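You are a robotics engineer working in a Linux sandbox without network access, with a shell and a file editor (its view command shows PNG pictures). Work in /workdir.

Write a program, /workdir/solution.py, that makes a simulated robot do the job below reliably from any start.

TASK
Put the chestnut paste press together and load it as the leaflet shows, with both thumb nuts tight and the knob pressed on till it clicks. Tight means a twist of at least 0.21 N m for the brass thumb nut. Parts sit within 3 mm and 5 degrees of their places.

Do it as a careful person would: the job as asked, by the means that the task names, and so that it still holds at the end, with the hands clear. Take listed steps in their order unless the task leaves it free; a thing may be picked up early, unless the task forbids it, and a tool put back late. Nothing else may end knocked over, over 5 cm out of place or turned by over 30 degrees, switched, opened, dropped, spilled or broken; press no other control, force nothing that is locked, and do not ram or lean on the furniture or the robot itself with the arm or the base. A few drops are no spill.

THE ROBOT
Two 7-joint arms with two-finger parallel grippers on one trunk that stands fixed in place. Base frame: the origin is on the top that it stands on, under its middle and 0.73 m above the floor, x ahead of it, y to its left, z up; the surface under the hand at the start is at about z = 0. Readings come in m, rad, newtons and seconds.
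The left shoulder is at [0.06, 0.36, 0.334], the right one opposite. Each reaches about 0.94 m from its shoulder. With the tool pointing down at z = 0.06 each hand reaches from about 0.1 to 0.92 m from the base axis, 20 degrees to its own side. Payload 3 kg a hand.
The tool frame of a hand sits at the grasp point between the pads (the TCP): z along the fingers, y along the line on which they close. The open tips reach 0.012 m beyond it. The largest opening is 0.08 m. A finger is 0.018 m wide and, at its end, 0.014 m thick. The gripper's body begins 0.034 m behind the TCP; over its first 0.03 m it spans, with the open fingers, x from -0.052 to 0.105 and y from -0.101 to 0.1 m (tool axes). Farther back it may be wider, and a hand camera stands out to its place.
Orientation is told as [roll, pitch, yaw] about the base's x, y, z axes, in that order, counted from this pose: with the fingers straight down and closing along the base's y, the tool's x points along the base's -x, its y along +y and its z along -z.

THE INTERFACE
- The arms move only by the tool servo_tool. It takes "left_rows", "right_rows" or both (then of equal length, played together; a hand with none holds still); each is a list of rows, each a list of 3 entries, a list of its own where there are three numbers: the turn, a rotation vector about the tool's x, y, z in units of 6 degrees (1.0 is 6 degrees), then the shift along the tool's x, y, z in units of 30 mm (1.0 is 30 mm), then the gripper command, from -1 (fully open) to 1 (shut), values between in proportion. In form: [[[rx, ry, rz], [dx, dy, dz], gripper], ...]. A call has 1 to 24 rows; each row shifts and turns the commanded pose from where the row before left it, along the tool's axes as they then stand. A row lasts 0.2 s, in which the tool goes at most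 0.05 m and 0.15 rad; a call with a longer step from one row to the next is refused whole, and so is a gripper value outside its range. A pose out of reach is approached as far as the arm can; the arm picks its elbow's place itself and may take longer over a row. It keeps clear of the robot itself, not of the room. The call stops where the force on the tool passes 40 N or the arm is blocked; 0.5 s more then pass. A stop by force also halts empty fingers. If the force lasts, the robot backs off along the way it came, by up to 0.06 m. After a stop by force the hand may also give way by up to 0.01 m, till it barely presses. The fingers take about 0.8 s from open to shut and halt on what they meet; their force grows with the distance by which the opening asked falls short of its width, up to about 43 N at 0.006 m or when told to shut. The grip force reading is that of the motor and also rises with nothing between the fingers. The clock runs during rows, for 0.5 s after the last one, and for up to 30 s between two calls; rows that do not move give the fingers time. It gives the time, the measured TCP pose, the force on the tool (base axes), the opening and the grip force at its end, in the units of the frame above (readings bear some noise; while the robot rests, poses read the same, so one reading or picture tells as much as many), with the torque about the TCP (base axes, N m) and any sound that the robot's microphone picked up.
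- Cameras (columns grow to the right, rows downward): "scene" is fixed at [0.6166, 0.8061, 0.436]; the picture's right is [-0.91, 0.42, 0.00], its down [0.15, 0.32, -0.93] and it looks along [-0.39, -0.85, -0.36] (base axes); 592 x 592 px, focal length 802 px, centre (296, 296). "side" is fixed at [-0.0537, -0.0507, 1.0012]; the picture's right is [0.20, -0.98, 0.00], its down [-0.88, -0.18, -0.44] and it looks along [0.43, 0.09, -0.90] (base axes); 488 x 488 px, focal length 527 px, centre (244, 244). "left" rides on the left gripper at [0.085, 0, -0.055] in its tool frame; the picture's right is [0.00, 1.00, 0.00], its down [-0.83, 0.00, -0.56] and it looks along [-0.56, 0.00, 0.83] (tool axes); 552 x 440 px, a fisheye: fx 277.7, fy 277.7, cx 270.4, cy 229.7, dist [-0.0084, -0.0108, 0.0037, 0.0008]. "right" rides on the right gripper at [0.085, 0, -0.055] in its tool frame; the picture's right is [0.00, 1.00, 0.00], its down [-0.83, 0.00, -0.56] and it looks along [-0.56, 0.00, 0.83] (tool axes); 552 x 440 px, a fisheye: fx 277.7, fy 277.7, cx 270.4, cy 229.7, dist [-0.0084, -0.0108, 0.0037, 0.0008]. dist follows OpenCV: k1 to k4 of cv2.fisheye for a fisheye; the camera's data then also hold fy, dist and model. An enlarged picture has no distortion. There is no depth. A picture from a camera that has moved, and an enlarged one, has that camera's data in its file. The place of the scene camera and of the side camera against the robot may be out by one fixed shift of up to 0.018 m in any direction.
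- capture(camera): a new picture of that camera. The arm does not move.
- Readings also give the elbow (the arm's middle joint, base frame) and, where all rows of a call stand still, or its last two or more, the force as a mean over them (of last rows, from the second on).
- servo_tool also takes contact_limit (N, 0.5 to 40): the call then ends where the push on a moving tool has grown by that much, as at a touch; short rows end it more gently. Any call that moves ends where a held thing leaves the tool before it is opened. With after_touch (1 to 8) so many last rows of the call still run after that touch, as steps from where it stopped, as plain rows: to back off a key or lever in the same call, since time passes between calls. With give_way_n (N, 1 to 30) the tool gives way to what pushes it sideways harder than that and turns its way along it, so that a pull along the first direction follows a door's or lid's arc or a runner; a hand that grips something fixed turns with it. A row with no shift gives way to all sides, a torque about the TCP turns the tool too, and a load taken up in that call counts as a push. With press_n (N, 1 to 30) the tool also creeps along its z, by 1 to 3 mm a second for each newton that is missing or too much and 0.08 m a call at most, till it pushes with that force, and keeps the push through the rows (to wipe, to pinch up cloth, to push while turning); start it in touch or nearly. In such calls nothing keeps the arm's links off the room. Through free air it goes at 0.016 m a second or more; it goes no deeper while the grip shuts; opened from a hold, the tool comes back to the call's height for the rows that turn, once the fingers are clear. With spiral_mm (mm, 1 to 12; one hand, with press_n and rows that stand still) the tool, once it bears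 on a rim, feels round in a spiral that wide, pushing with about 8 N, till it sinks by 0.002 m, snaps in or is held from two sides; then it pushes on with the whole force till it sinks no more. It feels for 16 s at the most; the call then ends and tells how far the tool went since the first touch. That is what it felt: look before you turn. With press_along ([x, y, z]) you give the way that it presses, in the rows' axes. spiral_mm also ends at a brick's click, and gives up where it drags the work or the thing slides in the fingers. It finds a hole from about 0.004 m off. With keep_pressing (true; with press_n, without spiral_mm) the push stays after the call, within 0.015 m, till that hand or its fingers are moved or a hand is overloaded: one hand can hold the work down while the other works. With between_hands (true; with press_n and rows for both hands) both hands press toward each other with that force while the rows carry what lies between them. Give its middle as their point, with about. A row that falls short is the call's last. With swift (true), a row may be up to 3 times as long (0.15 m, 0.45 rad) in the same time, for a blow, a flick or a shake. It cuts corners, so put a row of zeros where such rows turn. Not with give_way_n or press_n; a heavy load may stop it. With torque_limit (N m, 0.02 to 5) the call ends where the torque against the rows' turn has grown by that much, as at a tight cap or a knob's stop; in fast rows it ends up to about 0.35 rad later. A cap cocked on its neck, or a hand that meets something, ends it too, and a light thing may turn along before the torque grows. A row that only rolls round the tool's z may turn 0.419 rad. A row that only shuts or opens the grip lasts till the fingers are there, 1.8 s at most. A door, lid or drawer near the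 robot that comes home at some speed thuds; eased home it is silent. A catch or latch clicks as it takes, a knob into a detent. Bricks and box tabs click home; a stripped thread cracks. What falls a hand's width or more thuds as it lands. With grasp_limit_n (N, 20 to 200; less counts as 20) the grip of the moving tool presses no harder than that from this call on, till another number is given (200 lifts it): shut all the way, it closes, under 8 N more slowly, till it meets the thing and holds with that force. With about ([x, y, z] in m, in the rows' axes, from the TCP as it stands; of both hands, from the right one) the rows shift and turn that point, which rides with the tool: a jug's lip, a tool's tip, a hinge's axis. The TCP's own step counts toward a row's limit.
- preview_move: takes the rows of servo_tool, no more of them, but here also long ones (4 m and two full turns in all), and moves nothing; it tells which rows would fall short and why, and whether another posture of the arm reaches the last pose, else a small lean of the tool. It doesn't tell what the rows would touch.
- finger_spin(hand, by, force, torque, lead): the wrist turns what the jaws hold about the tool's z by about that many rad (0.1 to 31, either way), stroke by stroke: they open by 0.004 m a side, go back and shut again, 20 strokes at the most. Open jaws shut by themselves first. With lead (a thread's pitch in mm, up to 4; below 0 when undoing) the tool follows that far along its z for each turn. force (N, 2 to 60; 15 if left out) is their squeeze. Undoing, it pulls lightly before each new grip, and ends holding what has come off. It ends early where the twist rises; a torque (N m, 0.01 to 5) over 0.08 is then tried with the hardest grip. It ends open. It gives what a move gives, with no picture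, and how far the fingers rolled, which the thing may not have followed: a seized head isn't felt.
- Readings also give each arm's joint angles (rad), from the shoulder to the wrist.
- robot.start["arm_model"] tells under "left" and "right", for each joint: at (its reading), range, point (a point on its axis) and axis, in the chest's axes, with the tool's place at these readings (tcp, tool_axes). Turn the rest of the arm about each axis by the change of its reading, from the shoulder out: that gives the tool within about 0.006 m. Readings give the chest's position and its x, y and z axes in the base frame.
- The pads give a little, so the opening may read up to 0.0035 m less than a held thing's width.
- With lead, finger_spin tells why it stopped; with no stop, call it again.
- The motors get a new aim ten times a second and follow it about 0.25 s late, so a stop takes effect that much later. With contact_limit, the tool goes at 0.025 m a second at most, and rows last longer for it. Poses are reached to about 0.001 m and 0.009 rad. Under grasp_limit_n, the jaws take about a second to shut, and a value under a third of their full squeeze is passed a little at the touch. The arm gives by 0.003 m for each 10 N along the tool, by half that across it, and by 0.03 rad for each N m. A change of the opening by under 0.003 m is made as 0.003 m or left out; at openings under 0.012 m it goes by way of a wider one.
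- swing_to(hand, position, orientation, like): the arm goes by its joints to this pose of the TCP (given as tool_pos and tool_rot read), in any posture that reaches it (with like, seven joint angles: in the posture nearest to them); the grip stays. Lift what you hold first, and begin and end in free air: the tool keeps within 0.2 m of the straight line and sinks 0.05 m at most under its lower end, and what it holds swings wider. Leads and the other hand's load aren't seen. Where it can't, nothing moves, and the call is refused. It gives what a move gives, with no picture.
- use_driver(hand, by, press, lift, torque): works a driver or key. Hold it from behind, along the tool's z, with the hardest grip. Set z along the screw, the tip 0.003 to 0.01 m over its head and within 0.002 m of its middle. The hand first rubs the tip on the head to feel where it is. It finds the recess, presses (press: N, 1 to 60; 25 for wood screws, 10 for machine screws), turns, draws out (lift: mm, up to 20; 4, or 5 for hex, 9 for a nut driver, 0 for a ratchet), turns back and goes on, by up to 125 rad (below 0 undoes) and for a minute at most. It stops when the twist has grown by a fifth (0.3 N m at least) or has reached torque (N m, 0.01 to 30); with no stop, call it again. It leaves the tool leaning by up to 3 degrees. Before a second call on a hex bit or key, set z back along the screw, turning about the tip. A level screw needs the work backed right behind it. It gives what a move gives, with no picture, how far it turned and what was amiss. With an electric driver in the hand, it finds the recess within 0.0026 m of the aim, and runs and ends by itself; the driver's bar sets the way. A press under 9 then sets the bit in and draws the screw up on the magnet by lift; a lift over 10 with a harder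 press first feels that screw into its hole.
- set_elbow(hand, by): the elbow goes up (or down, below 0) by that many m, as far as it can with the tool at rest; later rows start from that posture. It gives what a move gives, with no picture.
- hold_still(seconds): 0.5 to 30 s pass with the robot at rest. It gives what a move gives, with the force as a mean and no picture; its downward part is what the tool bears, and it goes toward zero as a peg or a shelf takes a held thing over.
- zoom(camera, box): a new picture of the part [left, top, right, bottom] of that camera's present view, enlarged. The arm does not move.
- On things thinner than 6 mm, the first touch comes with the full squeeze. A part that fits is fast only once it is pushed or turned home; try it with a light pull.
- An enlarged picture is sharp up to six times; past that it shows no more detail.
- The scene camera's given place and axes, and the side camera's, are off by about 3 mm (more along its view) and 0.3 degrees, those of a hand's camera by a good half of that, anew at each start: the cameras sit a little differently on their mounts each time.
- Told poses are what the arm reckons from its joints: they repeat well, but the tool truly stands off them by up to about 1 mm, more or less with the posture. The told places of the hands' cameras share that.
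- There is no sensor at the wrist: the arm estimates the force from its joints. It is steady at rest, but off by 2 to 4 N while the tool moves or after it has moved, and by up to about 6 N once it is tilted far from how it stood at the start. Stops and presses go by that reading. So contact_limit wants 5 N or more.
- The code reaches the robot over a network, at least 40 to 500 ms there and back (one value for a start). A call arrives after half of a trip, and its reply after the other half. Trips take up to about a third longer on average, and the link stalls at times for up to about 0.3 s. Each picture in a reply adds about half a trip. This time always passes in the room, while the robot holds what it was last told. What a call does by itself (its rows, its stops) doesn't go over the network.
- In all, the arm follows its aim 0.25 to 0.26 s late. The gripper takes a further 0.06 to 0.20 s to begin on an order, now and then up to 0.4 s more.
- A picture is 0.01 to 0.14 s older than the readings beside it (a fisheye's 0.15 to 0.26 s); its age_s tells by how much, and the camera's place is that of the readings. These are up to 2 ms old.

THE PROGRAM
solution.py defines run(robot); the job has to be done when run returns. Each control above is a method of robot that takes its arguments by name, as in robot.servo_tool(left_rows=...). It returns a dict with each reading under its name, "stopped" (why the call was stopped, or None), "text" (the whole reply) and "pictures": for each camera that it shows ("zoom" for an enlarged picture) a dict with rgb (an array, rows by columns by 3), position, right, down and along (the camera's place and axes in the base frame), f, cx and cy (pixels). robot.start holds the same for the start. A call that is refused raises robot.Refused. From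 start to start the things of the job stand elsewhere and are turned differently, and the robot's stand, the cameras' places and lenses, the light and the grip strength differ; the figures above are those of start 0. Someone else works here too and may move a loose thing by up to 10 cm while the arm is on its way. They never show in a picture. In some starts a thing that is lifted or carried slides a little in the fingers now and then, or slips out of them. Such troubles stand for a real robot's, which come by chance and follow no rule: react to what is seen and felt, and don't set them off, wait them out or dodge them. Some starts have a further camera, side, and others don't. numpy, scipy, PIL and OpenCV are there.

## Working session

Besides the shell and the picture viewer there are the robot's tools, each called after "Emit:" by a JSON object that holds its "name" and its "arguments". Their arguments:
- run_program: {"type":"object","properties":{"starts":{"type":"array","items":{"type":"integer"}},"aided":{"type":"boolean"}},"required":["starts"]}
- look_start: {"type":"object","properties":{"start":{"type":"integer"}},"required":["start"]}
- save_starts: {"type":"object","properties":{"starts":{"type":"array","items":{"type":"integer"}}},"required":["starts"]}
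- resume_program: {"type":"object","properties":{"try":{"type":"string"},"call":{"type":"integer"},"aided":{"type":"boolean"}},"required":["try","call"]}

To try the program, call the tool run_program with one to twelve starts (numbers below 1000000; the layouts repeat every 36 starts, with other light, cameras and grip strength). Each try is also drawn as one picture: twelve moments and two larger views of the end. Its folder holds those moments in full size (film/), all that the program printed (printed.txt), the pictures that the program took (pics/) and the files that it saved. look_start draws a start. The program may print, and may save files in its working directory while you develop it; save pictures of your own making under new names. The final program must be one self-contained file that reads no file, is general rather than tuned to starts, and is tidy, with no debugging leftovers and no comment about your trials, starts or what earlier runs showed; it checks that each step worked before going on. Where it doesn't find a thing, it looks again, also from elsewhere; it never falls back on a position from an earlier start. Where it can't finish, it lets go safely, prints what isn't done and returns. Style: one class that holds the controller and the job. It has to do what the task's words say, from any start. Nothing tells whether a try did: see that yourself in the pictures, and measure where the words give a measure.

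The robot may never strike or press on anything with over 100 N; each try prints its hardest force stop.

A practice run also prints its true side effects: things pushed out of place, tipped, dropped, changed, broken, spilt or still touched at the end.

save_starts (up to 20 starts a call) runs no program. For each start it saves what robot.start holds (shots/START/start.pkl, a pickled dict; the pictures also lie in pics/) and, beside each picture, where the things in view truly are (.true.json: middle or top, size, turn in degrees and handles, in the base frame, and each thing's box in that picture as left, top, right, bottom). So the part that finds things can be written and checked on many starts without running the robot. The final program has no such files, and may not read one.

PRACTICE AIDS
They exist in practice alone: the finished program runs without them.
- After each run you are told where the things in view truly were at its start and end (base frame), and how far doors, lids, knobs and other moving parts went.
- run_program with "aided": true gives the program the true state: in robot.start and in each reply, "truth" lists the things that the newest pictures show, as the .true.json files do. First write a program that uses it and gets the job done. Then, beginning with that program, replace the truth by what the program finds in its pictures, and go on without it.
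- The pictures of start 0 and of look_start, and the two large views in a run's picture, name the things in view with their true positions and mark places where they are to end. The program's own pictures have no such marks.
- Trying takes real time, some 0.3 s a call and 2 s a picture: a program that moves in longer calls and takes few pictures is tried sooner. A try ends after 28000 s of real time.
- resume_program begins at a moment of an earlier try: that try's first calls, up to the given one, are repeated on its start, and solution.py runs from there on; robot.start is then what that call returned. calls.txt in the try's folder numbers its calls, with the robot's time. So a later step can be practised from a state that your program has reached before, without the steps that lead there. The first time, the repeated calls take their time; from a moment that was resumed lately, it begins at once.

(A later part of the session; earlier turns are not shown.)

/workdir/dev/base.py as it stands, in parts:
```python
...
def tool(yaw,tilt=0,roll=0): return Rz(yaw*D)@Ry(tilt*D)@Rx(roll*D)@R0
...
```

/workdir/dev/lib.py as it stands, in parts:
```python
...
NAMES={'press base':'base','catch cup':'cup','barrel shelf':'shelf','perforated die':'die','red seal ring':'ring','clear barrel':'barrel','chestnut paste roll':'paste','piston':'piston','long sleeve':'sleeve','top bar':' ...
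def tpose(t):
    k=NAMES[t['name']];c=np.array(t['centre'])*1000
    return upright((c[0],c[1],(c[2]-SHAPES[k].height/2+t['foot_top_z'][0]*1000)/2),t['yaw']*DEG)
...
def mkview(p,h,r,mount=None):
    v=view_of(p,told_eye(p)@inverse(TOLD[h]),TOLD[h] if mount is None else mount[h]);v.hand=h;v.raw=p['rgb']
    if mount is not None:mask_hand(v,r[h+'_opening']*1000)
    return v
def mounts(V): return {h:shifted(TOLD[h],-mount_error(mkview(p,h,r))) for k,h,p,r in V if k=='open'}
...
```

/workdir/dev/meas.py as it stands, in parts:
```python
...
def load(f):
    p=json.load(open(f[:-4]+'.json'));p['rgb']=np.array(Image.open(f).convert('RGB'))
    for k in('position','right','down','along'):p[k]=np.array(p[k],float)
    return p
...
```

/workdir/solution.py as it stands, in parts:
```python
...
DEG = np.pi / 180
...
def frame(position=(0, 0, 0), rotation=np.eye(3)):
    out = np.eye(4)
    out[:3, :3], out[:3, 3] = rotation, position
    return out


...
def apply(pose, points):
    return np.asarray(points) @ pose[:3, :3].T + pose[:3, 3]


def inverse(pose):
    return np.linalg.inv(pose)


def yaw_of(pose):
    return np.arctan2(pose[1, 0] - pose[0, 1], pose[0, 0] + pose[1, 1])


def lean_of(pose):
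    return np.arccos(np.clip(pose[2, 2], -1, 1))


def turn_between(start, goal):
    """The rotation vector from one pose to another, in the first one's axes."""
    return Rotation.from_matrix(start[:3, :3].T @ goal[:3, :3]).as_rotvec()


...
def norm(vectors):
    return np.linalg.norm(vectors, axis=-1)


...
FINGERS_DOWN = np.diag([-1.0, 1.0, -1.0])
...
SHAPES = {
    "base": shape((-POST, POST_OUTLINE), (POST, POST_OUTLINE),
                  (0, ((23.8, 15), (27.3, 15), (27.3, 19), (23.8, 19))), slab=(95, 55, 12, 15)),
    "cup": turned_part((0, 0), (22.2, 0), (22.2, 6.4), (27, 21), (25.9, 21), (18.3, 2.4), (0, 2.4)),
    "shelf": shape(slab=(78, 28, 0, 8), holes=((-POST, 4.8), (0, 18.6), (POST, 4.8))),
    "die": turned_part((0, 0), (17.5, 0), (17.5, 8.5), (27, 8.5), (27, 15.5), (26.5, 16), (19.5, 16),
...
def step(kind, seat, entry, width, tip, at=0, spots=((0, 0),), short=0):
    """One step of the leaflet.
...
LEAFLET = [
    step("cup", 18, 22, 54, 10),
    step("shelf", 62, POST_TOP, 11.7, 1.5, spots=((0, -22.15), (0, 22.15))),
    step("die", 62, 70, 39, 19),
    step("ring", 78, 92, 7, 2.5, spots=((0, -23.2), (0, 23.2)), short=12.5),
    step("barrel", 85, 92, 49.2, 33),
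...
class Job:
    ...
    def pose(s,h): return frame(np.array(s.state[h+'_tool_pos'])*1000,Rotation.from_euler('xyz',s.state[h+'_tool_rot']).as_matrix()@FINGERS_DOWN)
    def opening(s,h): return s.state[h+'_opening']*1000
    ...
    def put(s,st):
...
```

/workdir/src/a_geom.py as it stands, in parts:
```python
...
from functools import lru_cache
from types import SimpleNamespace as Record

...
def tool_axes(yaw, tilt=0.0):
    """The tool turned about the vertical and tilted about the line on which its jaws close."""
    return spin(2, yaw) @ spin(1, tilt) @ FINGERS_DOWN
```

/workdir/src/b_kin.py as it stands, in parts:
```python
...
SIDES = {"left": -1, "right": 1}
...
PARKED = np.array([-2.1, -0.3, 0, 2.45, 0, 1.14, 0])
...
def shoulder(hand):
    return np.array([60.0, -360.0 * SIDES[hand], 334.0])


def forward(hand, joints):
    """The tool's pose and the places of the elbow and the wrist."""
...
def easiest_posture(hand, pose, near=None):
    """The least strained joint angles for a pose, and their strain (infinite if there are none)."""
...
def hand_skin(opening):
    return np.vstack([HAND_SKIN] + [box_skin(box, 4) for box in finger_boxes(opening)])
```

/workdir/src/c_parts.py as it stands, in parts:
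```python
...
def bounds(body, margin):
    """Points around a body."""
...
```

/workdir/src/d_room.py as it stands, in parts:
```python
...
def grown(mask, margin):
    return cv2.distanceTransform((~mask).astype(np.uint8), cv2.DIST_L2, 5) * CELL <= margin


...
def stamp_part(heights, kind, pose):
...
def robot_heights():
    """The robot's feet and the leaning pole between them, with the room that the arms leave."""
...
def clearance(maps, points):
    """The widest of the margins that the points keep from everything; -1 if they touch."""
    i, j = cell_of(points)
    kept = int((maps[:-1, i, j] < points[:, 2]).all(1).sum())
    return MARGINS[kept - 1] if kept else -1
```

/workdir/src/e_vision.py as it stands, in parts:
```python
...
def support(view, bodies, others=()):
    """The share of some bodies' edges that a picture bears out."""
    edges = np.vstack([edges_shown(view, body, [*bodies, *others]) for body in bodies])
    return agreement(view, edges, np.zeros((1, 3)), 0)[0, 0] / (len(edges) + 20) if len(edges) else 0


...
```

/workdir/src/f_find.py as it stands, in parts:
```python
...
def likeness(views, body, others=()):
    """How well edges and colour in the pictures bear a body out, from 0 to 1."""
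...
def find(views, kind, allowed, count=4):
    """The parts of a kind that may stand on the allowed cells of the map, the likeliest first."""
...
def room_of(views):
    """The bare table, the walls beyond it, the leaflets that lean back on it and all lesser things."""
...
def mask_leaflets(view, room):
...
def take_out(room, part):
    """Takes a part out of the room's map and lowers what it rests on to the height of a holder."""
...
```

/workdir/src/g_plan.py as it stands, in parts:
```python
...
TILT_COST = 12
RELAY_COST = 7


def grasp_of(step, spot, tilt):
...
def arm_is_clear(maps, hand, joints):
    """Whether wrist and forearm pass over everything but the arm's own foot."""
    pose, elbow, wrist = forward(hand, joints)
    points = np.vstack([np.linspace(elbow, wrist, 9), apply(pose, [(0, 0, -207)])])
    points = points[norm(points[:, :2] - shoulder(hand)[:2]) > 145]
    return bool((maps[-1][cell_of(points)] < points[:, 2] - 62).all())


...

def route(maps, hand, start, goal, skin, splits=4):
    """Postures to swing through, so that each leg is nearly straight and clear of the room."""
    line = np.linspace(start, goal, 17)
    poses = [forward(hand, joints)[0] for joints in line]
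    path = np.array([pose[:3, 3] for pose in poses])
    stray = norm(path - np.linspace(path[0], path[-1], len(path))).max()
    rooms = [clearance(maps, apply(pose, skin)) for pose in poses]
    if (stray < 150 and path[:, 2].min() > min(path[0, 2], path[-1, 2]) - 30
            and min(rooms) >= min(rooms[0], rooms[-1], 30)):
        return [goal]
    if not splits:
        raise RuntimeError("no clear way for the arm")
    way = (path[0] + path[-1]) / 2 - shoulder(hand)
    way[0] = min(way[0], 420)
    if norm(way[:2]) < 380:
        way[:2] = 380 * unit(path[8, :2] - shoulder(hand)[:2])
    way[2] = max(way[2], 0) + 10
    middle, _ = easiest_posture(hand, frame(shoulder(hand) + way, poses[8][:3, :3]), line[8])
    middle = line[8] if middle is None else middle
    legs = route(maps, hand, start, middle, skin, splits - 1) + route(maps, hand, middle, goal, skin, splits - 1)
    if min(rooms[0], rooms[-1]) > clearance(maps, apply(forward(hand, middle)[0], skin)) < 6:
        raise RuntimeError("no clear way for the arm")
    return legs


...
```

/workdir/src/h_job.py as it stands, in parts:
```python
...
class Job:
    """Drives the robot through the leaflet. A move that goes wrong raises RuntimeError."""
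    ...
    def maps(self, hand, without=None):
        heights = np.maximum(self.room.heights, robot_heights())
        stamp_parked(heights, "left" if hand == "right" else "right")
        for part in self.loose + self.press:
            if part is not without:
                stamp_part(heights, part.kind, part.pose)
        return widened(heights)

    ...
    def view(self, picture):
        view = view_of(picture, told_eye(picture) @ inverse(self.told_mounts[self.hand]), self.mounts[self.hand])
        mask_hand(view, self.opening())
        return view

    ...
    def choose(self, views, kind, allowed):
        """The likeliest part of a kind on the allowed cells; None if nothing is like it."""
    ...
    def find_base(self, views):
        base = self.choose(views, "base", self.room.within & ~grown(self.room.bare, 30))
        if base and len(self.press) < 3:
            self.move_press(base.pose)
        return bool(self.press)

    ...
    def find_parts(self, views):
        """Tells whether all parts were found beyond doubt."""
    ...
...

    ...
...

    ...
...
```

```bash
    def sight_load(self, view, others):
        """Measures how the load sits in the fingers."""
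        load = self.load
        squeeze = view.tool @ np.diag([1, load.opening / load.step.width if load.part.kind == "paste" else 1, 1, 1])
        kept = Record(kind=load.part.kind, pose=squeeze @ inverse(load.grasp))
        shift = best_shift([view], [kept], lattice((12, 0, 12), 0.6) @ view.tool[:3, :3].T, others)
        slid = Record(kind=kept.kind, pose=shifted(kept.pose, shift))
        for body in (kept, slid):
            fit([view], [group([body], (1.5, 0.7, 1.5, 0.7, 2, 0.7 if SHAPES[body.kind].slab else 0))], others)
            body.support = support(view, [body], others)
        seen = slid if slid.support > 1.1 * kept.support else kept
        if seen.support < 0.2:
            raise RuntimeError(f"the {seen.kind} does not sit right in the fingers")
        held = inverse(squeeze) @ seen.pose
        load.grasp = inverse(frame(held[:3, 3], Rotation.from_matrix(held[:3, :3]).as_matrix()))
        return seen

    def sight_press(self, points, reach):
        """Measures where the press and the load are, in one picture of some points."""
        held = Record(kind=self.load.part.kind, pose=self.pose() @ inverse(self.load.grasp))
        view = self.look_at(np.vstack([points, bounds(held, 5)]))
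        held = self.sight_load(view, self.press)
        shift = best_shift([view], self.press, lattice((reach, reach, 0), reach / 8), [held], reach / 12)
        self.move_press(shifted(self.press[0].pose, shift))
        self.fit_press(view, held)
        if support(view, self.press, [held]) < 0.2:
            raise RuntimeError("the press is not where it was")

    def fit_press(self, view, other):
        play = [group([part], (0.5, 0.5, 0.3, 0, 0, 0.3 if SHAPES[part.kind].slab else 0)) for part in self.press[1:]]
        fit([view], [group(self.press, (2, 2, 1, 0.2, 0.2, 1)), *play], [other])

    # Planning

    def seat_of(self, step, gate=-1):
        """Where a step's part sits when it is in line with one of its gates."""
        kind, height = step.gates[gate]
        guide = next(part.pose for part in self.press if part.kind == kind)
        x, y, _ = apply(guide, (step.at, 0, height - guide[2, 3]))
        return upright((x, y, step.seat), yaw_of(self.press[0].pose))

    def best_descent(self, maps, hand, step, pose, grasp, opening, screw=False):
        """The cheapest descent that brings a grasp to a pose of the part, or to one like it."""
        skin, found = hand_skin(min(opening, 80)), []
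        for stance in alike(step.kind, pose):
            way = descent_to(maps, hand, stance @ grasp, skin, TALLEST + step.tip)
            if way:
                way.stance, way.grasp = stance, grasp
                way.cost += 4 * sum(bad.hand == hand and norm(bad.tool[:3, 3] - way.tool[:3, 3]) < 30
                                    and norm(turn_between(bad.tool, way.tool)) < 0.5 for bad in self.shunned)
                found.append(way)
        if screw:
            found = sorted(found, key=lambda way: way.cost)[:8]
            for way in found:
                way.cost += 8 / (np.ptp(free_roll(maps, hand, way.low, skin)) + 0.01) - 1.6
        return min(found, key=lambda way: way.cost, default=None)

    def free_places(self, part):
        taken = ~self.room.bare
        for other in self.loose + self.press:
            if other is not part:
                taken |= footprint(other, 4)
        return free_places(part.kind, taken)

    def plan(self, step, part):
        """How to take a part and where to bring it: to the press, or else to a place on the table
        from which it can get there."""
        maps = {hand: self.maps(hand, part) for hand in SIDES}
        stops = [part.pose, raised(self.seat_of(step), step.short)]

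        @lru_cache(None)
        def descent(stop, hand, spot, tilt):
            return self.best_descent(maps[hand], hand, step, stops[stop], grasp_of(step, spot, tilt),
                                     step.width + (8 if stop == 1 else 12), stop == 1 and step.kind == "nut")

        def leg(start, end):
            best = Record(cost=np.inf)
            for tilt in TILTS[:1 if end == 1 and step.kind == "nut" else None]:
                for hand in SIDES:
                    for spot in step.spots:
                        known, new = sorted((start, end))
                        if best.cost > 1.4 + TILT_COST * abs(tilt) and descent(known, hand, spot, tilt):
                            if descent(new, hand, spot, tilt):
                                pick, put = descent(start, hand, spot, tilt), descent(end, hand, spot, tilt)
                                cost = pick.cost + put.cost + TILT_COST * abs(tilt) + 0.3 * (hand != self.hand)
                                if cost < best.cost:
                                    best = Record(cost=cost, part=part, pick=pick, put=put, final=end == 1)
            return best

        best = leg(0, 1)
        if best.cost > 12:
            for place in self.free_places(part)[:90 if SHAPES[part.kind].slab else 12]:
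                stops.append(place)
                first = leg(0, len(stops) - 1)
                if first.cost + RELAY_COST < best.cost:
                    first.cost += RELAY_COST + leg(len(stops) - 1, 1).cost
                    best = min(best, first, key=lambda plan: plan.cost)
        return best

    # Handling

    def go_down(self, tool, slowly_from):
        """Goes to a pose below, slowly over the last part of the way."""
        if self.pose()[2, 3] > tool[2, 3] + slowly_from + 5:
            self.glide(raised(tool, slowly_from), 30)
        self.glide(tool, 8, settle=True)

    def take(self, step, part, pick):
        self.use(pick.hand)
        self.grip(step.width + 12)
        self.shunned.append(pick)
        self.swing(pick.high)
        part.pose = pick.stance
        self.go_down(raised(pick.tool, SHAPES[part.kind].height - step.tip + 25), 24)
        self.sight_part(part)
        tool = frame(apply(part.pose, pick.grasp[:3, 3]), spin(2, yaw_of(part.pose)) @ pick.grasp[:3, :3])
        rest = min(LOOKS[part.kind].rests, key=lambda z: abs(z - part.pose[2, 3]))
        if abs(rest - part.pose[2, 3]) < 4:
            tool, part.pose = raised(tool, rest - part.pose[2, 3]), raised(part.pose, rest - part.pose[2, 3])
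        self.glide(raised(tool, SHAPES[part.kind].height - step.tip + 5), 5)
        if self.glide(tool, 3, contact_limit=8) and self.pose()[2, 3] > tool[2, 3] + 2.5:
            raise RuntimeError(f"the hand met something on its way to the {part.kind}")
        if part.kind == "paste":
            self.grip(PASTE_OPENING)
            self.asked[self.hand] = self.opening()
        else:
            self.grip(0, grasp_limit_n=20 if part.kind in GENTLY_GRIPPED else 200)
        if not -4.5 < self.opening() - step.width < 2:
            raise RuntimeError(f"the fingers did not close on the {part.kind}")
        off = inverse(part.pose @ pick.grasp) @ self.pose()
        grasp = pick.grasp @ frame(off[:3, 3] * (1, 0, 1), spin(1, turn_between(np.eye(4), off)[1]))
        self.loose = [other for other in self.loose if other is not part]
        self.load = Record(part=part, step=step, grasp=grasp, opening=self.opening())
        self.shunned.pop()
        self.rise()

    def underside(self):
        return (self.pose() @ inverse(self.load.grasp))[2, 3]

    def lower_to(self, height, pace, force):
        """Lowers the load until its underside is at a height; tells whether it got there."""
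        self.lift(height - self.underside(), pace, contact_limit=force)
        return self.underside() < height + 2

    def let_go(self):
        """Opens the fingers and lifts them off the part, which is returned."""
        part, step = self.load.part, self.load.step
        part.pose = self.pose() @ inverse(self.load.grasp)
        self.load = None
        self.grip(step.width + 8)
        self.lift(SHAPES[part.kind].height - step.tip + 15, 5, settle=True)
        return part

    def set_down(self, put):
        """Stands the load on the table."""
        self.swing(put.high)
        self.go_down(raised(put.stance, 40) @ self.load.grasp, 24)
        held = Record(kind=self.load.part.kind, pose=self.pose() @ inverse(self.load.grasp))
        self.sight_load(self.look_at(bounds(held, 12)), [])
        self.glide(raised(put.stance, 6) @ self.load.grasp, 5, contact_limit=10)
        self.lower_to(-1, 1, 6)
        self.loose.append(self.let_go())
        self.rise()

    def held_seat(self, step, gate):
        """A step's seat, turned as the load is."""
        seat, held = self.seat_of(step, gate), self.pose() @ inverse(self.load.grasp)
        if SHAPES[step.kind].slab:
            return min(alike(step.kind, seat), key=lambda pose: norm(turn_between(held, pose)))
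        return upright(seat[:3, 3], yaw_of(held))

    def look_over_seat(self, step):
        """Holds the load where one picture shows both it and what it has to go on or into."""
        form, seat, top = SHAPES[step.kind], self.held_seat(step, 0), step.gates[0][1]
        mouth = Record(kind=step.kind, pose=raised(seat, top - step.seat))
        if form.slab:
            maps, side = self.maps(self.hand), np.sign(step.spots[0][1] * self.load.grasp[1, 3] * step.spots[0][1] + 1e-6)
            asides = [raised(mouth.pose @ frame((0, way * side * 50, 0)), 20) @ self.load.grasp for way in (1, -1, 0)]
            tool = next((tool for tool in asides if descent_to(maps, self.hand, tool, self.skin(), 0)), asides[-1])
            points = bounds(self.press[0], -10)
        else:
            tool = raised(mouth.pose, 18 + 1.3 * form.radius) @ self.load.grasp
            points = apply(mouth.pose, np.vstack([circle(form.radius + 12), circle(form.radius + 12, -20)]))
        self.go_down(tool, 24)
        self.sight_press(points, 3)

    def pass_gate(self, step, gate, nudges):
        """Leads the load down past one of its gates, trying each nudge in turn."""
        height = step.gates[gate][1]
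        seat = self.held_seat(step, gate)
        for nudge in nudges:
            for gap in (12, 6, 3, 1.5):
                if self.underside() > height + gap + 1 or gap < 2:
                    tool = shifted(seat, np.add(nudge, (0, 0, height + gap - step.seat))) @ self.load.grasp
                    self.glide(tool, max(gap / 2, 2), contact_limit=8)
            if self.lower_to(max(height - 6, step.seat + step.short), 1.5, 8):
                return True
            self.lift(height + 5 - self.underside(), 2)
        return False

    def insert(self, step, put):
        self.shunned.append(put)
        self.swing(put.high)
        self.play([np.zeros((2, 3))])
        self.sight_press(bounds(self.press[0], 0), 8)
        for nudges in NUDGES:
            if clearance(self.maps(self.hand), apply(raised(self.held_seat(step, -1), step.short) @ self.load.grasp,
                                                     hand_skin(step.width + 8)[:len(HAND_SKIN)])) < 0:
                raise RuntimeError(f"the hand has no room with the {step.kind} held like this")
            self.look_over_seat(step)
            if all(self.pass_gate(step, gate, nudges) for gate in range(len(step.gates))) and self.slide_home(step):
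                self.shunned.pop()
                return
            self.lift(step.gates[0][1] + 20 - self.underside(), 5)
        raise RuntimeError(f"the {step.kind} does not go in")

    def slide_home(self, step):
        end = step.seat + step.short
        for force in (10, 13, 16):
            if self.underside() < end + 6 or self.lower_to(end + 4, 5, force):
                return self.lower_to(end - 0.5, 1, 6) or self.underside() < end + 3
        return False

    def roll(self, angle, sink=0.0, **options):
        """Turns the tool about its own axis, clockwise from above; returns whether a twist
        stopped it and how far it got."""
        count, start = int(abs(angle) / 0.35) + 1, self.joints()[6]
        twisted = self.play([((0, 0, angle / count), (0, 0, sink / count))] * count, **options)
        return twisted, SIDES[self.hand] * (self.joints()[6] - start)

    def screw_down(self, step):
        """Turns a nut down its post stroke by stroke, until two strokes running end at a firm twist."""
        load, side = self.load, SIDES[self.hand]
        x, y, floor = (self.held_seat(step, 0) @ load.grasp)[:3, 3]
        first, last = sorted(side * np.array(free_roll(self.maps(self.hand), self.hand, self.joints(),
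                                                       hand_skin(step.width + 10))))
        height, total, firm = self.pose()[2, 3], 0, 0
        while total < 65:
            angle = min(last - side * self.joints()[6], 4.2)
            sink = min(angle / (2 * np.pi) * PITCH, self.pose()[2, 3] - floor)
            twisted, angle = self.roll(angle, sink, torque_limit=0.45 if total < 45 else 0.3)
            total += angle
            height = max(floor, height - angle / (2 * np.pi) * PITCH)
            firm = firm + 1 if twisted and height < floor + 1.5 else 0
            if firm > 1 and angle < 1.5:
                return
            self.load = None
            self.grip(step.width + 10)
            self.roll(max(first, last - (1.5 if firm else 4.2)) - side * self.joints()[6])
            self.glide(frame((x, y, height), tool_axes(yaw_of(self.pose() @ frame(rotation=FINGERS_DOWN)))), 2)
            self.grip(0)
            self.load = load
        raise RuntimeError("the nut does not come tight")

    def press_home(self, step):
        """Pushes the knob with the shut fingers, briefly so as to spare the paste, until it clicks."""
        top = self.seat_of(step)[:3, 3] + (0, 0, SHAPES["knob"].height + step.short)
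        axes = self.pose()[:3, :3]
        tool = frame(top - FINGER_TIP * axes[:, 2], axes)
        self.glide(raised(tool, 15), 5)
        self.grip(0)
        for force in (14, 19, 24, 30, 36):
            if not self.clicked:
                self.glide(raised(tool, 3), 3)
                self.play([((0, 0, 0), -5 * axes[2])] * 6 + [((0, 0, 0), 20 * axes[2])], contact_limit=force, after_touch=1)
        self.glide(raised(tool, 20), 5)
        self.grip(60)
        if not self.clicked:
            raise RuntimeError("the knob does not click")

    def check_seat(self, step, part):
        """Looks whether a part that was let go sits in its place."""
        seat = part.pose = upright(self.seat_of(step)[:3, 3], yaw_of(part.pose))
        view = self.look_at(bounds(part, 15))
        shifts = lattice((2, 2, 14), 0.7) + (0, 0, 11.9)
        part.pose = shifted(seat, best_shift([view], [part], shifts, self.press))
        fit([view], [group([part], (1.5, 1.5, 1.5, 2, 2, 0.5 if SHAPES[part.kind].slab else 0))], self.press)
        off = part.pose[:3, 3] - seat[:3, 3]
        if support(view, [part], self.press) < 0.2:
            raise RuntimeError(f"the {part.kind} is not in its place")
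        if norm(off[:2]) > 3 or abs(off[2]) > 3 or lean_of(part.pose) > 5 * DEG:
            self.loose.append(part)
            return False
        self.press.append(part)
        self.level_press()
        return True

    def carry_out(self, step):
        """Takes a step's part one leg further; tells whether it is in its place then."""
        plans = [self.plan(step, part) for part in self.loose if part.kind == step.kind]
        plan = min(plans, key=lambda plan: plan.cost, default=None)
        if not plan:
            raise RuntimeError(f"the {step.kind} is not to be seen")
        if plan.cost == np.inf:
            raise RuntimeError(f"no hand can bring the {step.kind} to its place")
        self.take(step, plan.part, plan.pick)
        if not plan.final:
            self.set_down(plan.put)
            return False
        self.clicked = False
        self.insert(step, plan.put)
        if step.kind == "nut":
            self.screw_down(step)
        part = self.let_go()
        if step.kind == "knob":
            self.press_home(step)
        done = self.check_seat(step, part)
        self.rise()
        return done

    def free_hand(self):
        """After a trouble: lifts the hand clear and stands what it still holds on the table."""
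        if self.load and (self.opening() < self.load.opening - 3 or "left the tool" in str(self.readings["stopped"])):
            self.load = None
        if not self.load:
            self.grip(self.opening() + 8)
        self.rise()
        if self.load:
            load, maps = self.load, self.maps(self.hand)
            ways = (self.best_descent(maps, self.hand, load.step, place, load.grasp, load.step.width + 12)
                    for place in self.free_places(load.part))
            put = next((way for way in ways if way), None)
            if not put:
                raise RuntimeError(f"there is no free place for the {load.part.kind}")
            self.set_down(put)

    def get_ready(self):
        """Lifts both hands from where they start and parks the one that looks second."""
        for self.hand in SIDES:
            tool = self.pose()
            self.glide(frame((min(tool[0, 3], 560), tool[1, 3], 400), tool[:3, :3]), 30)
        self.use("left")

    def run(self):
        self.get_ready()
        lost, troubles = True, 0
        while self.to_do and troubles < ATTEMPTS:
            try:
                if lost:
                    self.free_hand()
                    self.survey()
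                    lost = False
                if self.carry_out(self.to_do[0]):
                    self.to_do.pop(0)
                    troubles = 0
                else:
                    troubles += 0.5
            except (RuntimeError, self.robot.Refused) as trouble:
                print(f"{self.to_do[0].kind}: {trouble}")
                lost, troubles = True, troubles + 1
        if self.to_do:
            self.free_hand()
            print("Not done: " + ", ".join(step.kind for step in self.to_do))
        self.park()


def run(robot):
    Job(robot).run()
E
python3 - <<'E'
s=open('/workdir/src/f_find.py').read()
s=s.replace('''def looks(probe, brightness, greenness, warmth, holder=0, shiny=False):''','''def looks(probe, brightness, greenness, warmth, holder=0, shiny=False, usual=0.65):''').replace('rests=sorted({0, holder}), shiny=shiny,','rests=sorted({0, holder}), shiny=shiny, usual=usual,').replace('(-0.05, 0.02), (-0.1, 0.08)),','(-0.05, 0.02), (-0.1, 0.08), usual=0.4),')
open('/workdir/src/f_find.py','w').write(s)
E
cat src/*.py > /tmp/all_src.py && python3 -m pyflakes /tmp/all_src.py 2>&1 | head; python3 -c "exec(open('/tmp/all_src.py').read())"; python3 --version
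```

```text
python3.13: No module named pyflakes
Python 3.13.15
```

```bash
cd /workdir && df -h . | tail -1; du -sh runs; ls runs/016_start0/pics | head -8; cat > dev/trace.py <<'E'


# ======================= development tracer =======================
import pickle as _pk, time as _tm, os as _os, sys as _sys
np.set_printoptions(suppress=True, precision=1, linewidth=200)
_NAMES={'press base':'base','catch cup':'cup','barrel shelf':'shelf','perforated die':'die','red seal ring':'ring','clear barrel':'barrel','chestnut paste roll':'paste','piston':'piston','long sleeve':'sleeve','top bar':'bar','guide bush':'bush','brass thumb nut':'nut','round knob':'knob'}
class _Rec:
    def __init__(s,robot,n=0):
        s.r=robot;s.Refused=robot.Refused;s.start=robot.start;s.n=n;s.truth=[];s.f=open('replies.pkl','wb') if not hasattr(robot,'offline') else None;s.keep('start',{},robot.start)
    def keep(s,name,kw,r):
        if isinstance(r,dict) and r.get('pictures'):s.truth=r.get('truth') or []
        if s.f:
            if isinstance(r,dict):
                r={k:v for k,v in r.items() if k!='arm_model'}
                r['pictures']={k:{**p,'rgb':cv2.imencode('.png',p['rgb'])[1]} for k,p in (r.get('pictures') or {}).items()}
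            _pk.dump((name,kw,r),s.f);s.f.flush()
    def __getattr__(s,name):
        def call(**kw):
            try:r=getattr(s.r,name)(**kw)
            except s.Refused as e:s.keep(name,kw,str(e));print('   REFUSED',name,str(e)[:200]);raise
            s.n+=1;s.keep(name,kw,r);return r
        return call
class Traced(Job):
    def say(s,*a): print(f"#{s.robot.n} {s.readings['t']:.0f}s",*a,flush=True)
    def true(s,body):
        c=apply(body.pose,(0,0,SHAPES[body.kind].height/2));T=[t for t in s.robot.truth if _NAMES.get(t['name'])==body.kind]
        if not T:return None,None
        t=min(T,key=lambda t:norm(np.array(t['centre'])*1000-c));return c-np.array(t['centre'])*1000,t
    def err(s,body):
        e,t=s.true(body)
        if e is None:return ''
        y=f" dyaw {(yaw_of(body.pose)/DEG-t['yaw']+90)%180-90:.1f}" if SHAPES[body.kind].slab else ''
        return f"ERR {body.kind} {e@s.pose()[:3,:3]*(1,1,-1)} lean {lean_of(body.pose)/DEG:.1f}/{t['tilt']}{y}"
    def command(s,name,**kw):
        try:return super().command(name,**kw)
        finally:
            r=s.readings;f=_sys._getframe(1);names=[]
            while f and f.f_code.co_name not in('carry_out','run'):
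                if f.f_code.co_name not in('play','<genexpr>','glide','lift','command'):names.append(f.f_code.co_name)
                f=f.f_back
            names=[n for i,n in enumerate(names) if n not in names[:i]]
            s.say('  .',s.hand[0],'<'.join(names[:2]),s.pose()[:3,3],f"u={s.underside():.1f}" if s.load else '',f"w={s.opening():.1f}",'F',np.array(r[s.hand+'_contact_force']),f"tq {r[s.hand+'_wrist_torque'][2]}" if 'roll' in names else '',('STOP '+r['stopped'][r['stopped'].find(':')+1:][:60]) if r['stopped'] else '',('HEARD '+str(r['heard'])) if r.get('heard') else '')
    def survey(s):
        t=_tm.process_time();super().survey()
        s.say('SURVEY cpu %.0f'%(_tm.process_time()-t),'base',s.press[0].pose[:2,3],round(yaw_of(s.press[0].pose)/DEG),' '.join(f"{p.kind}({p.pose[0,3]:.0f},{p.pose[1,3]:.0f},{p.pose[2,3]:.0f}):{p.likeness:.2f}" for p in s.loose))
    def plan(s,step,part):
        t=_tm.process_time();p=super().plan(step,part)
        s.say('PLAN',step.kind,'cost %.1f'%p.cost,'' if p.cost==np.inf else f"{p.pick.hand} tilt {lean_of(p.pick.tool@frame(rotation=FINGERS_DOWN))/DEG:.0f} pick {p.pick.cost:.1f} put {p.put.cost:.1f} {'' if p.final else 'RELAY'+str(p.put.stance[:2,3])}",'cpu %.0f'%(_tm.process_time()-t));return p
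    def carry_out(s,step):
        s.say('=====',step.kind);return super().carry_out(step)
    def look_at(s,points):
        s.last=super().look_at(points);return s.last
    def sight_part(s,part):
        p0=part.pose.copy()
        try:super().sight_part(part)
        finally:s.say('PART',part.kind,'moved',part.pose[:3,3]-p0[:3,3],'like %.2f'%likeness([s.last],part,s.loose+s.press),s.err(part))
    def sight_load(s,view,others):
        g=s.load.grasp.copy();s.held=Record(kind=s.load.part.kind,pose=view.tool@inverse(g));before=s.err(s.held)
        try:s.held=super().sight_load(view,others);return s.held
        finally:s.say('LOAD',s.held.kind,'change',(inverse(s.load.grasp)-inverse(g))[:3,3],turn_between(g,s.load.grasp)/DEG,'sup %.2f'%support(view,[s.held],others),s.err(s.held),'| prior',before[4:])
    def sight_press(s,points,reach):
        p0=s.press[0].pose.copy()
        try:super().sight_press(points,reach)
        finally:
            g=next(p for p in s.press if p.kind==s.load.step.gates[0][0]);a,b=s.true(s.held)[0],s.true(g)[0]
            s.say('PRESS',reach,'moved',s.press[0].pose[:3,3]-p0[:3,3],'%.1f'%((yaw_of(s.press[0].pose)-yaw_of(p0))/DEG),'sup %.2f'%support(s.last,s.press,[s.held]),s.err(g),'' if a is None or b is None else f"REL {(a-b)@s.pose()[:3,:3]}")
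    def check_seat(s,step,part):
        try:ok=None;ok=super().check_seat(step,part);return ok
        finally:s.say('SEAT',step.kind,ok,'sup %.2f'%support(s.last,[part],[p for p in s.press if p is not part]),s.seen,s.err(part))
    seen=''
    def level_press(s):
        p=s.press[-1];s.seen=f"z {p.pose[2,3]:.1f} lean {lean_of(p.pose)/DEG:.1f}";super().level_press()
RESUME=None
def run(robot):
    if RESUME:
        n,state=_pk.load(open(RESUME,'rb'));job=Traced.__new__(Traced);job.__dict__.update(state);job.robot=_Rec(robot,n);job.readings=robot.start
        job.to_do=LEAFLET[len(LEAFLET)-len(job.to_do):];job.get_ready=lambda:None;real=job.survey,job.free_hand
        def first():job.survey,job.free_hand=real
        job.free_hand=lambda:None;job.survey=first
    else:job=Traced(_Rec(robot))
    job.run();job.say('END cpu %.0f'%_tm.process_time())
E
cat > dev/build.sh <<'E'
#!/bin/bash
cd /workdir
if [ "$1" = final ]; then cat src/*.py > solution.py; else cat src/*.py dev/trace.py > solution.py; fi
if [ -n "$2" ]; then sed -i "s#^RESUME=None#RESUME='$2'#" solution.py; fi
python3 -c "compile(open('solution.py').read(),'s','exec')"
E
chmod +x dev/build.sh; dev/build.sh; wc -l solution.py
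```

```text
/dev/vda        252G  2.2G   80G   3% /
658M	runs
379_zoom.json
379_zoom.png
381_scene.json
381_scene.png
388_zoom.json
388_zoom.png
393_zoom.json
393_zoom.png
1585 solution.py
```

```bash
cd /workdir && cat > dev/plantest.py <<'E'
# offline: survey pictures of runs/008 -> room, find, plan all steps and routes
import sys;sys.path.insert(0,'/workdir/dev')
from lib import *
exec(open('/workdir/src/h_job.py').read())
for st in map(int,sys.argv[1:]):
    V,T=survey(st);M=mounts(V);t0=time.time()
    s=Job.__new__(Job);s.press=[];s.loose=[];s.to_do=list(LEAFLET);s.doubted=[];s.shunned=[];s.hand='left';s.load=None
    close=[mkview(p,h,r,M) for k,h,p,r in V if k=='zoom'];s.room=room_of([mkview(p,h,r,M) for k,h,p,r in V if k=='fish'])
    for v in close:mask_leaflets(v,s.room)
    ok=s.find_base(close) and s.find_parts(close)
    for part in s.press[:1]+s.loose:take_out(s.room,part)
    B=[Record(kind=NAMES[t['name']],pose=tpose(t)) for t in T if t['name'] in NAMES]
    bad=[(p.kind,round(e,1)) for p in s.press+s.loose for e in [min(norm(p.pose[:3,3]-b.pose[:3,3]) for b in B if b.kind==p.kind)] if e>2.5]
    H=s.room.heights.copy()
    for p in s.press+s.loose:stamp_part(H,p.kind,p.pose)
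    cv2.imwrite(f'/workdir/pics/map{st}.png',cv2.applyColorMap(np.clip(np.minimum(np.maximum(H,robot_heights()),300)*.85,0,255).astype(np.uint8),cv2.COLORMAP_TURBO)[::-1,::-1])
    print(st,'found',ok,len(s.loose),bad,'%.0fs'%(time.time()-t0),end=' | ');Q={h:PARKED for h in SIDES};t0=time.time()
    def go(h,q,skin):
        try:n=len(route(s.maps(h),h,Q[h],q,skin))
        except RuntimeError:n='X'
        Q[h]=q;return str(n)
    for step in LEAFLET:
        for k in range(3):
            p=min((s.plan(step,part) for part in s.loose if part.kind==step.kind),key=lambda p:p.cost)
            if p.cost==np.inf:print(step.kind,'NONE',end=', ');part=next(q for q in s.loose if q.kind==step.kind);s.loose=[q for q in s.loose if q is not part];break
            h=p.pick.hand;part=p.part;skin=hand_skin(step.width+12)[::2];r=''
            if h!=s.hand:r=go(s.hand,PARKED,skin)+'/';s.hand=h
            r+=go(h,p.pick.high,skin);s.loose=[q for q in s.loose if q is not part]
            r+=go(h,p.put.high,np.vstack([skin,bounds(Record(kind=part.kind,pose=inverse(p.put.grasp)),0)]))
            print(f"{step.kind} {h[0]}{lean_of(p.pick.tool@frame(rotation=FINGERS_DOWN))/DEG:.0f} {p.cost:.0f}{'' if p.final else 'R'} [{r}]",end=', ')
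            if p.final:break
            part.pose=p.put.stance;s.loose.append(part)
        part.pose=s.seat_of(step);s.press.append(part);s.to_do.pop(0)
    print('%.0fs'%(time.time()-t0),flush=True)
E
cat dev/par.sh; time dev/par.sh plantest.py "0 1 2 3 4 5" "6 7 8 9 10 11"
```

```text
#!/bin/bash
export OMP_NUM_THREADS=1 OPENBLAS_NUM_THREADS=1
cd /workdir/dev; python3 $1 $2 > /tmp/a.txt 2>&1 & python3 $1 $3 > /tmp/b.txt 2>&1; wait; cat /tmp/a.txt /tmp/b.txt
0 found True 14 [('ring', np.float64(2.8)), ('paste', np.float64(4.0)), ('bush', np.float64(2.9))] 26s | cup l0 5 [31], shelf r0 7 [2/31], die r0 3 [11], ring l0 5 [2/31], barrel l0 3 [11], paste r0 2 [2/31], piston l12 7 [2/31], sleeve l0 5 [11], sleeve r0 5 [2/31], bar r0 3 [X5], bush r0 3 [11], nut l0 3 [2/31], nut r0 4 [2/21], knob r0 2 [11], 18s
1 found True 14 [] 20s | cup l0 6 [31], shelf r0 6 [2/31], die l0 5 [2/41], ring r0 6 [2/31], barrel r0 2 [11], paste l0 3 [2/31], piston r0 2 [2/21], sleeve r0 5 [11], sleeve l0 6 [2/21], bar l36 14 [11], bush l0 4 [11], nut l0 5 [11], nut l0 4 [11], knob r0 3 [2/21], 19s
2 found True 14 [('ring', np.float64(2.9)), ('paste', np.float64(2.9)), ('cup', np.float64(2.9))] 23s | cup r0 6 [1/31], shelf r0 6 [11], die l0 4 [3/21], ring l0 5 [11], barrel l0 3 [11], paste r0 2 [2/21], piston r0 2 [11], sleeve r0 4 [11], sleeve r0 4 [11], bar r0 3 [11], bush l0 4 [3/31], nut r0 3 [2/21], nut r0 2 [11], knob l0 2 [3/31], 16s
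3 found False 0 [] 4s | Traceback (most recent call last):
  File "/workdir/dev/plantest.py", line 24, in <module>
    p=min((s.plan(step,part) for part in s.loose if part.kind==step.kind),key=lambda p:p.cost)
ValueError: min() iterable argument is empty
6 found True 14 [('ring', np.float64(3.1)), ('paste', np.float64(3.1)), ('nut', np.float64(3.0)), ('nut', np.float64(2.5)), ('cup', np.float64(5.1))] 23s | cup r0 5 [1/33], shelf l36 25R [3/11], shelf r0 6 [3/21], die l0 11R [3/31], die r0 3 [2/21], ring NONE, barrel r0 2 [11], paste r0 1 [11], piston r0 4 [11], sleeve l0 18R [3/11], sleeve r12 9 [2/21], sleeve l12 9 [3/21], bar l12 9 [11], bush r0 3 [2/31], nut NONE, nut r0 3 [11], knob r0 1 [11], 40s
7 found False 0 [] 5s | Traceback (most recent call last):
  File "/workdir/dev/plantest.py", line 24, in <module>
    p=min((s.plan(step,part) for part in s.loose if part.kind==step.kind),key=lambda p:p.cost)
ValueError: min() iterable argument is empty
real	2m8.199s
user	3m13.467s
sys	0m2.926s
```

```bash
cd /workdir && python3 - <<'E'
import cv2,numpy as np
ims=[cv2.imread(f'pics/map{i}.png')[100:560] for i in (0,3,6,7)]
cv2.imwrite('pics/a.png',np.vstack([np.hstack(ims[:2]),np.hstack(ims[2:])]))
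E
```

```text
(no output)
```

View /workdir/pics/a.png

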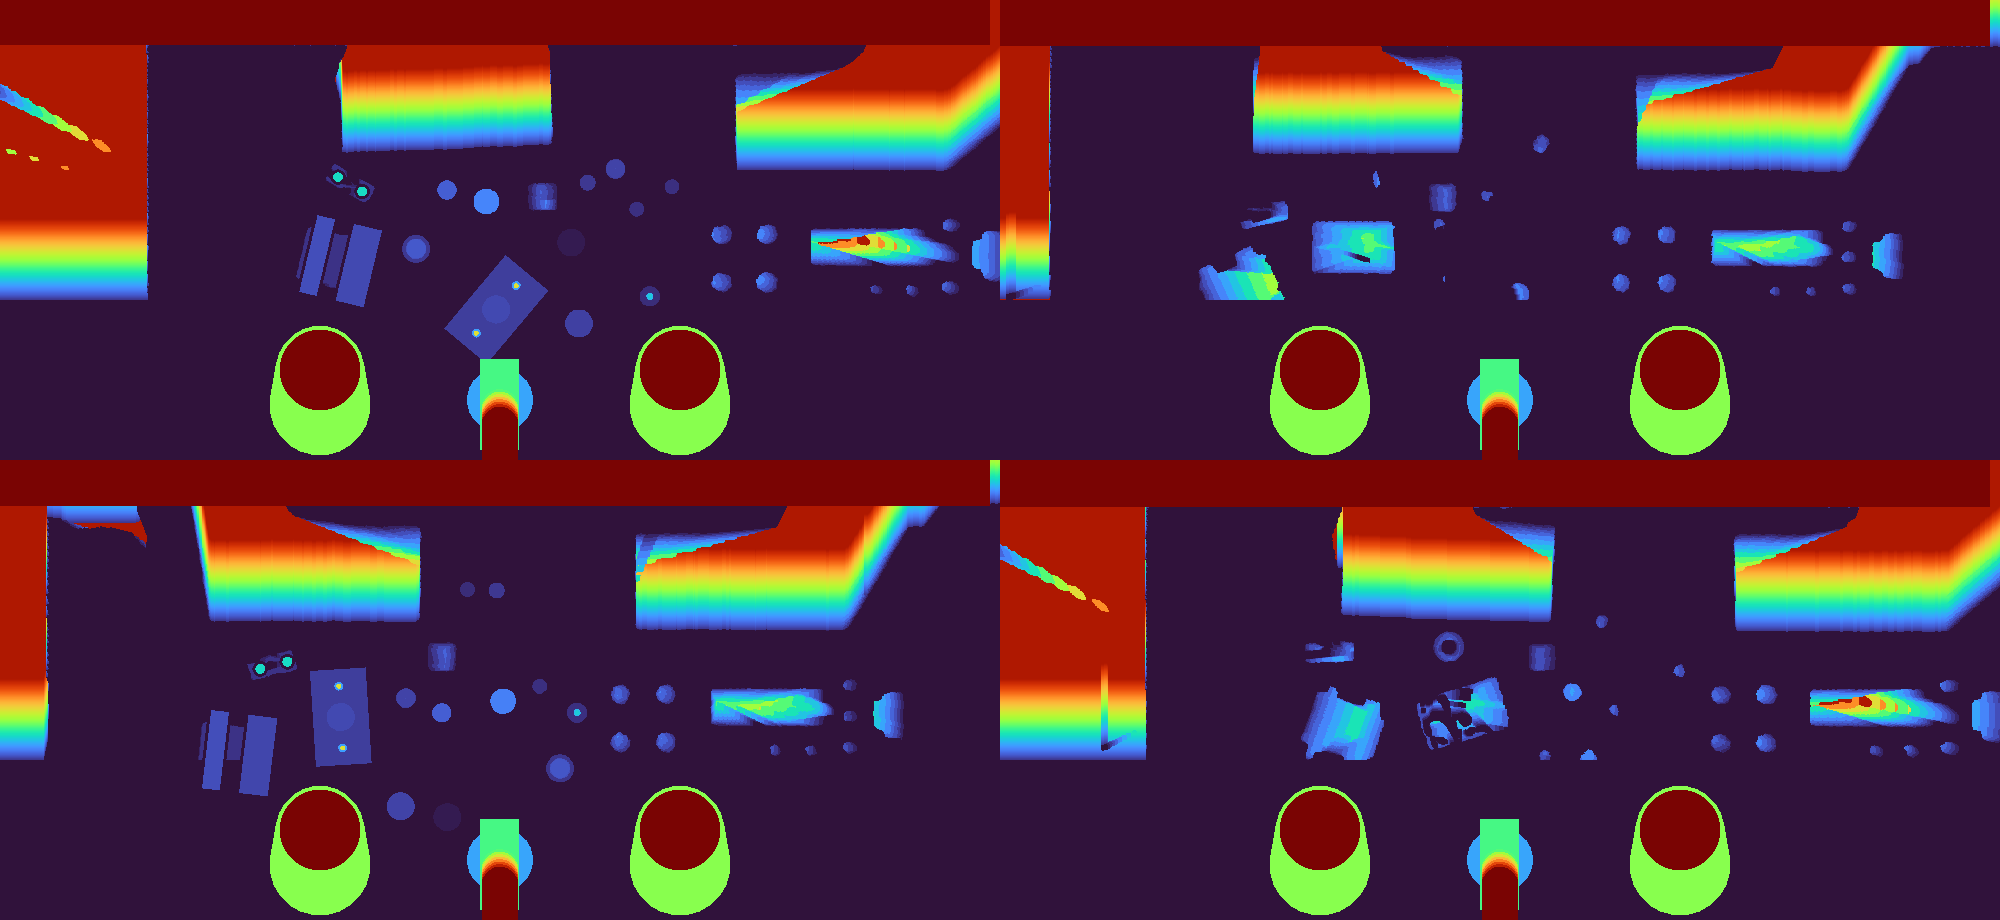

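```bash
cd /workdir && python3 - <<'E'
import sys;sys.path.insert(0,'/workdir/dev')
from lib import *
for r,z in((380,350),(400,360),(540,350),(560,360),(680,330)):
    print(r,z,easiest_posture('right',frame(shoulder('right')*(1,1,0)+(r,0,z),tool_axes(0))))
E
python3 - <<'E'
def sub(f,a,b):
    s=open(f).read();assert s.count(a)==1,(f,a,s.count(a));open(f,'w').write(s.replace(a,b))
s=open('/workdir/src/g_plan.py').read()
a=s.index('def route(');b=s.index('def free_places')
s=s[:a]+'''def swing_room(maps, hand, start, goal, skin):
    """The clearance of a swing between two postures; -1 if it strays too far from a straight line."""
    line = np.linspace(start, goal, 5 + int(abs(goal - start).max() / 0.08))
    poses = [forward(hand, joints)[0] for joints in line]
    path = np.array([pose[:3, 3] for pose in poses])
    if (norm(path - np.linspace(path[0], path[-1], len(path))).max() > 150
            or path[:, 2].min() < min(path[0, 2], path[-1, 2]) - 30
            or not all(arm_is_clear(maps, hand, joints) for joints in line[1:-1:2])):
        return -1
    return min(clearance(maps, apply(pose, skin)) for pose in poses)


def route(maps, hand, start, goal, skin):
    """The shortest chain of swings to a posture that keeps clear of the room."""
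    postures = [start, goal] + [np.array([q1, q2, 0, q4, 0, np.pi - q2 - q4, q7])
                                for q1 in np.arange(-1.6, 1.3, 0.4) for q2, q4 in WAYPOINTS
                                for q7 in np.linspace(start[6], goal[6], 3)]
    ends = min(clearance(maps, apply(forward(hand, joints)[0], skin)) for joints in (start, goal))
    for needed in (min(ends, 30), min(ends, 10)):
        queue, reached = [(0, 0, [0])], set()
        while queue:
            _, length, chain = heappop(queue)
            here = chain[-1]
            if here in reached or (here and swing_room(maps, hand, postures[chain[-2]], postures[here], skin) < max(needed, 0)):
                continue
            if here == 1:
                return [postures[index] for index in chain[1:]]
            reached.add(here)
            for index, joints in enumerate(postures):
                longer = length + 1 + norm(joints - postures[here])
                if index not in reached:
                    heappush(queue, (longer + norm(goal - joints) + (index != 1), longer, chain + [index]))
    raise RuntimeError("there is no clear way for the arm")


'''+s[b:]
s=s.replace('RELAY_COST = 7\n','RELAY_COST = 7\nWAYPOINTS = [(-0.5, 2.5), (-0.05, 2.05)]\n').replace('postures = [start, goal]','stops = [start, goal]').replace('postures[','stops[').replace('enumerate(postures)','enumerate(stops)')
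open('/workdir/src/g_plan.py','w').write(s)
sub('/workdir/src/a_geom.py','from types import','from heapq import heappop, heappush\nfrom types import')
sub('/workdir/src/h_job.py','''        base = self.choose(views, "base", self.room.within & ~grown(self.room.bare, 30))''','''        covered = cv2.blur(self.room.bare.astype(np.float32), (41, 41)) < 0.8
        base = self.choose(views, "base", self.room.within & covered)''')
E
time dev/par.sh plantest.py "0 3 4 5 1" "7 8 9 10 11"
```

```text
380 350 (array([ 0.  , -0.53, -0.  ,  2.55, -0.  ,  1.13,  0.  ]), np.float64(0.11850860296922372))
400 360 (array([ 0.  , -0.48, -0.  ,  2.48, -0.  ,  1.14,  0.  ]), np.float64(0.07292168637566405))
540 350 (array([ 0.01, -0.04, -0.01,  2.06, -0.  ,  1.11,  0.  ]), np.float64(0.005269094336156539))
560 360 (array([-0.03,  0.02,  0.03,  1.97, -0.  ,  1.15,  0.  ]), np.float64(0.004795883083612797))
680 330 (array([-0.  ,  0.41,  0.  ,  1.5 , -0.  ,  1.22,  0.  ]), np.float64(0.010939620731962082))
0 found True 14 [('ring', np.float64(2.8)), ('paste', np.float64(4.0)), ('bush', np.float64(2.9))] 36s | cup l0 5 [31], shelf r0 7 [2/31], die r0 3 [11], ring l0 5 [2/31], barrel l0 3 [11], paste r0 2 [2/21], piston l12 7 [2/31], sleeve l0 5 [11], sleeve r0 5 [2/31], bar r0 3 [22], bush r0 3 [11], nut l0 3 [2/31], nut r0 4 [2/21], knob r0 2 [11], 20s
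3 found True 14 [('bar', np.float64(10.7))] 30s | cup r0 5 [1/31], shelf l36 23R [3/11], shelf r0 6 [2/21], die r0 4 [11], ring r0 6 [22], barrel r0 2 [12], paste r12 7 [21], piston r0 1 [11], sleeve l12 9 [3/11], sleeve l24 11 [11], bar l36 21R [12], bar r0 3 [2/21], bush l12 8 [3/31], nut r0 3 [2/21], nut r0 4 [11], knob r0 1 [11], 26s
4 found True 14 [] 35s | cup l0 5 [21], shelf r0 7 [2/31], die r24 18R [12], die r0 3 [11], ring l0 5 [2/31], barrel l0 2 [11], paste l0 3 [11], piston l12 5 [11], sleeve r0 4 [2/31], sleeve r0 4 [11], bar r0 3 [11], bush r0 3 [11], nut r0 3 [11], nut NONE, knob l0 2 [2/31], 25s
5 found True 14 [('paste', np.float64(2.7)), ('piston', np.float64(2.5))] 35s | cup l24 19R [31], cup l0 4 [11], shelf r0 8 [2/21], die l0 3 [2/31], ring l0 6 [11], barrel r0 3 [2/21], paste l0 2 [2/21], piston r36 11 [2/11], sleeve l0 5 [2/21], sleeve r0 5 [3/31], bar r0 3 [11], bush l0 3 [2/31], nut l0 3 [12], nut l0 3 [11], knob r0 4 [2/21], 23s
1 found True 14 [] 33s | cup l0 6 [31], shelf r0 6 [2/31], die l0 5 [2/31], ring r0 6 [2/21], barrel r0 2 [11], paste l0 3 [2/31], piston r0 2 [2/21], sleeve r0 5 [11], sleeve l0 6 [3/21], bar l36 14 [11], bush l0 4 [11], nut l0 5 [11], nut l0 4 [11], knob r0 3 [2/21], 21s
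7 found True 14 [('paste', np.float64(2.7)), ('nut', np.float64(2.6))] 35s | cup l0 5 [31], shelf r0 6 [2/31], die l0 4 [2/31], ring l0 5 [11], barrel r0 2 [2/21], paste l0 2 [2/21], piston r0 3 [2/21], sleeve r0 5 [11], sleeve l0 7 [2/21], bar r0 4 [2/31], bush l0 4 [2/31], nut l0 2 [11], nut l0 4 [11], knob l0 4 [11], 20s
8 found True 14 [] 31s | cup r0 9 [1/32], shelf r0 11 [22], die l0 11R [3/31], die r0 3 [2/21], ring r0 6 [11], barrel l12 7 [3/31], paste r0 2 [2/21], piston r0 3 [11], sleeve r12 7 [11], sleeve l0 7 [3/21], bar l24 9 [11], bush r0 4 [2/21], nut r0 4 [11], nut r0 3 [11], knob r0 2 [11], 25s
9 found True 14 [('shelf', np.float64(2.5)), ('ring', np.float64(3.1)), ('die', np.float64(4.2)), ('sleeve', np.float64(3.7))] 36s | cup r0 5 [1/21], shelf r0 6 [11], die r0 3 [11], ring l12 8 [3/31], barrel r0 3 [2/31], paste r0 2 [11], piston r0 2 [11], sleeve l0 8 [3/21], sleeve l0 7 [11], bar l12 7 [11], bush l0 5 [11], nut l0 4 [11], nut l0 5 [11], knob r0 3 [2/21], 18s
10 found False 0 [] 13s | Traceback (most recent call last):
  File "/workdir/dev/plantest.py", line 24, in <module>
    p=min((s.plan(step,part) for part in s.loose if part.kind==step.kind),key=lambda p:p.cost)
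ValueError: min() iterable argument is empty
real	4m44.662s
user	7m36.387s
sys	0m4.276s
```

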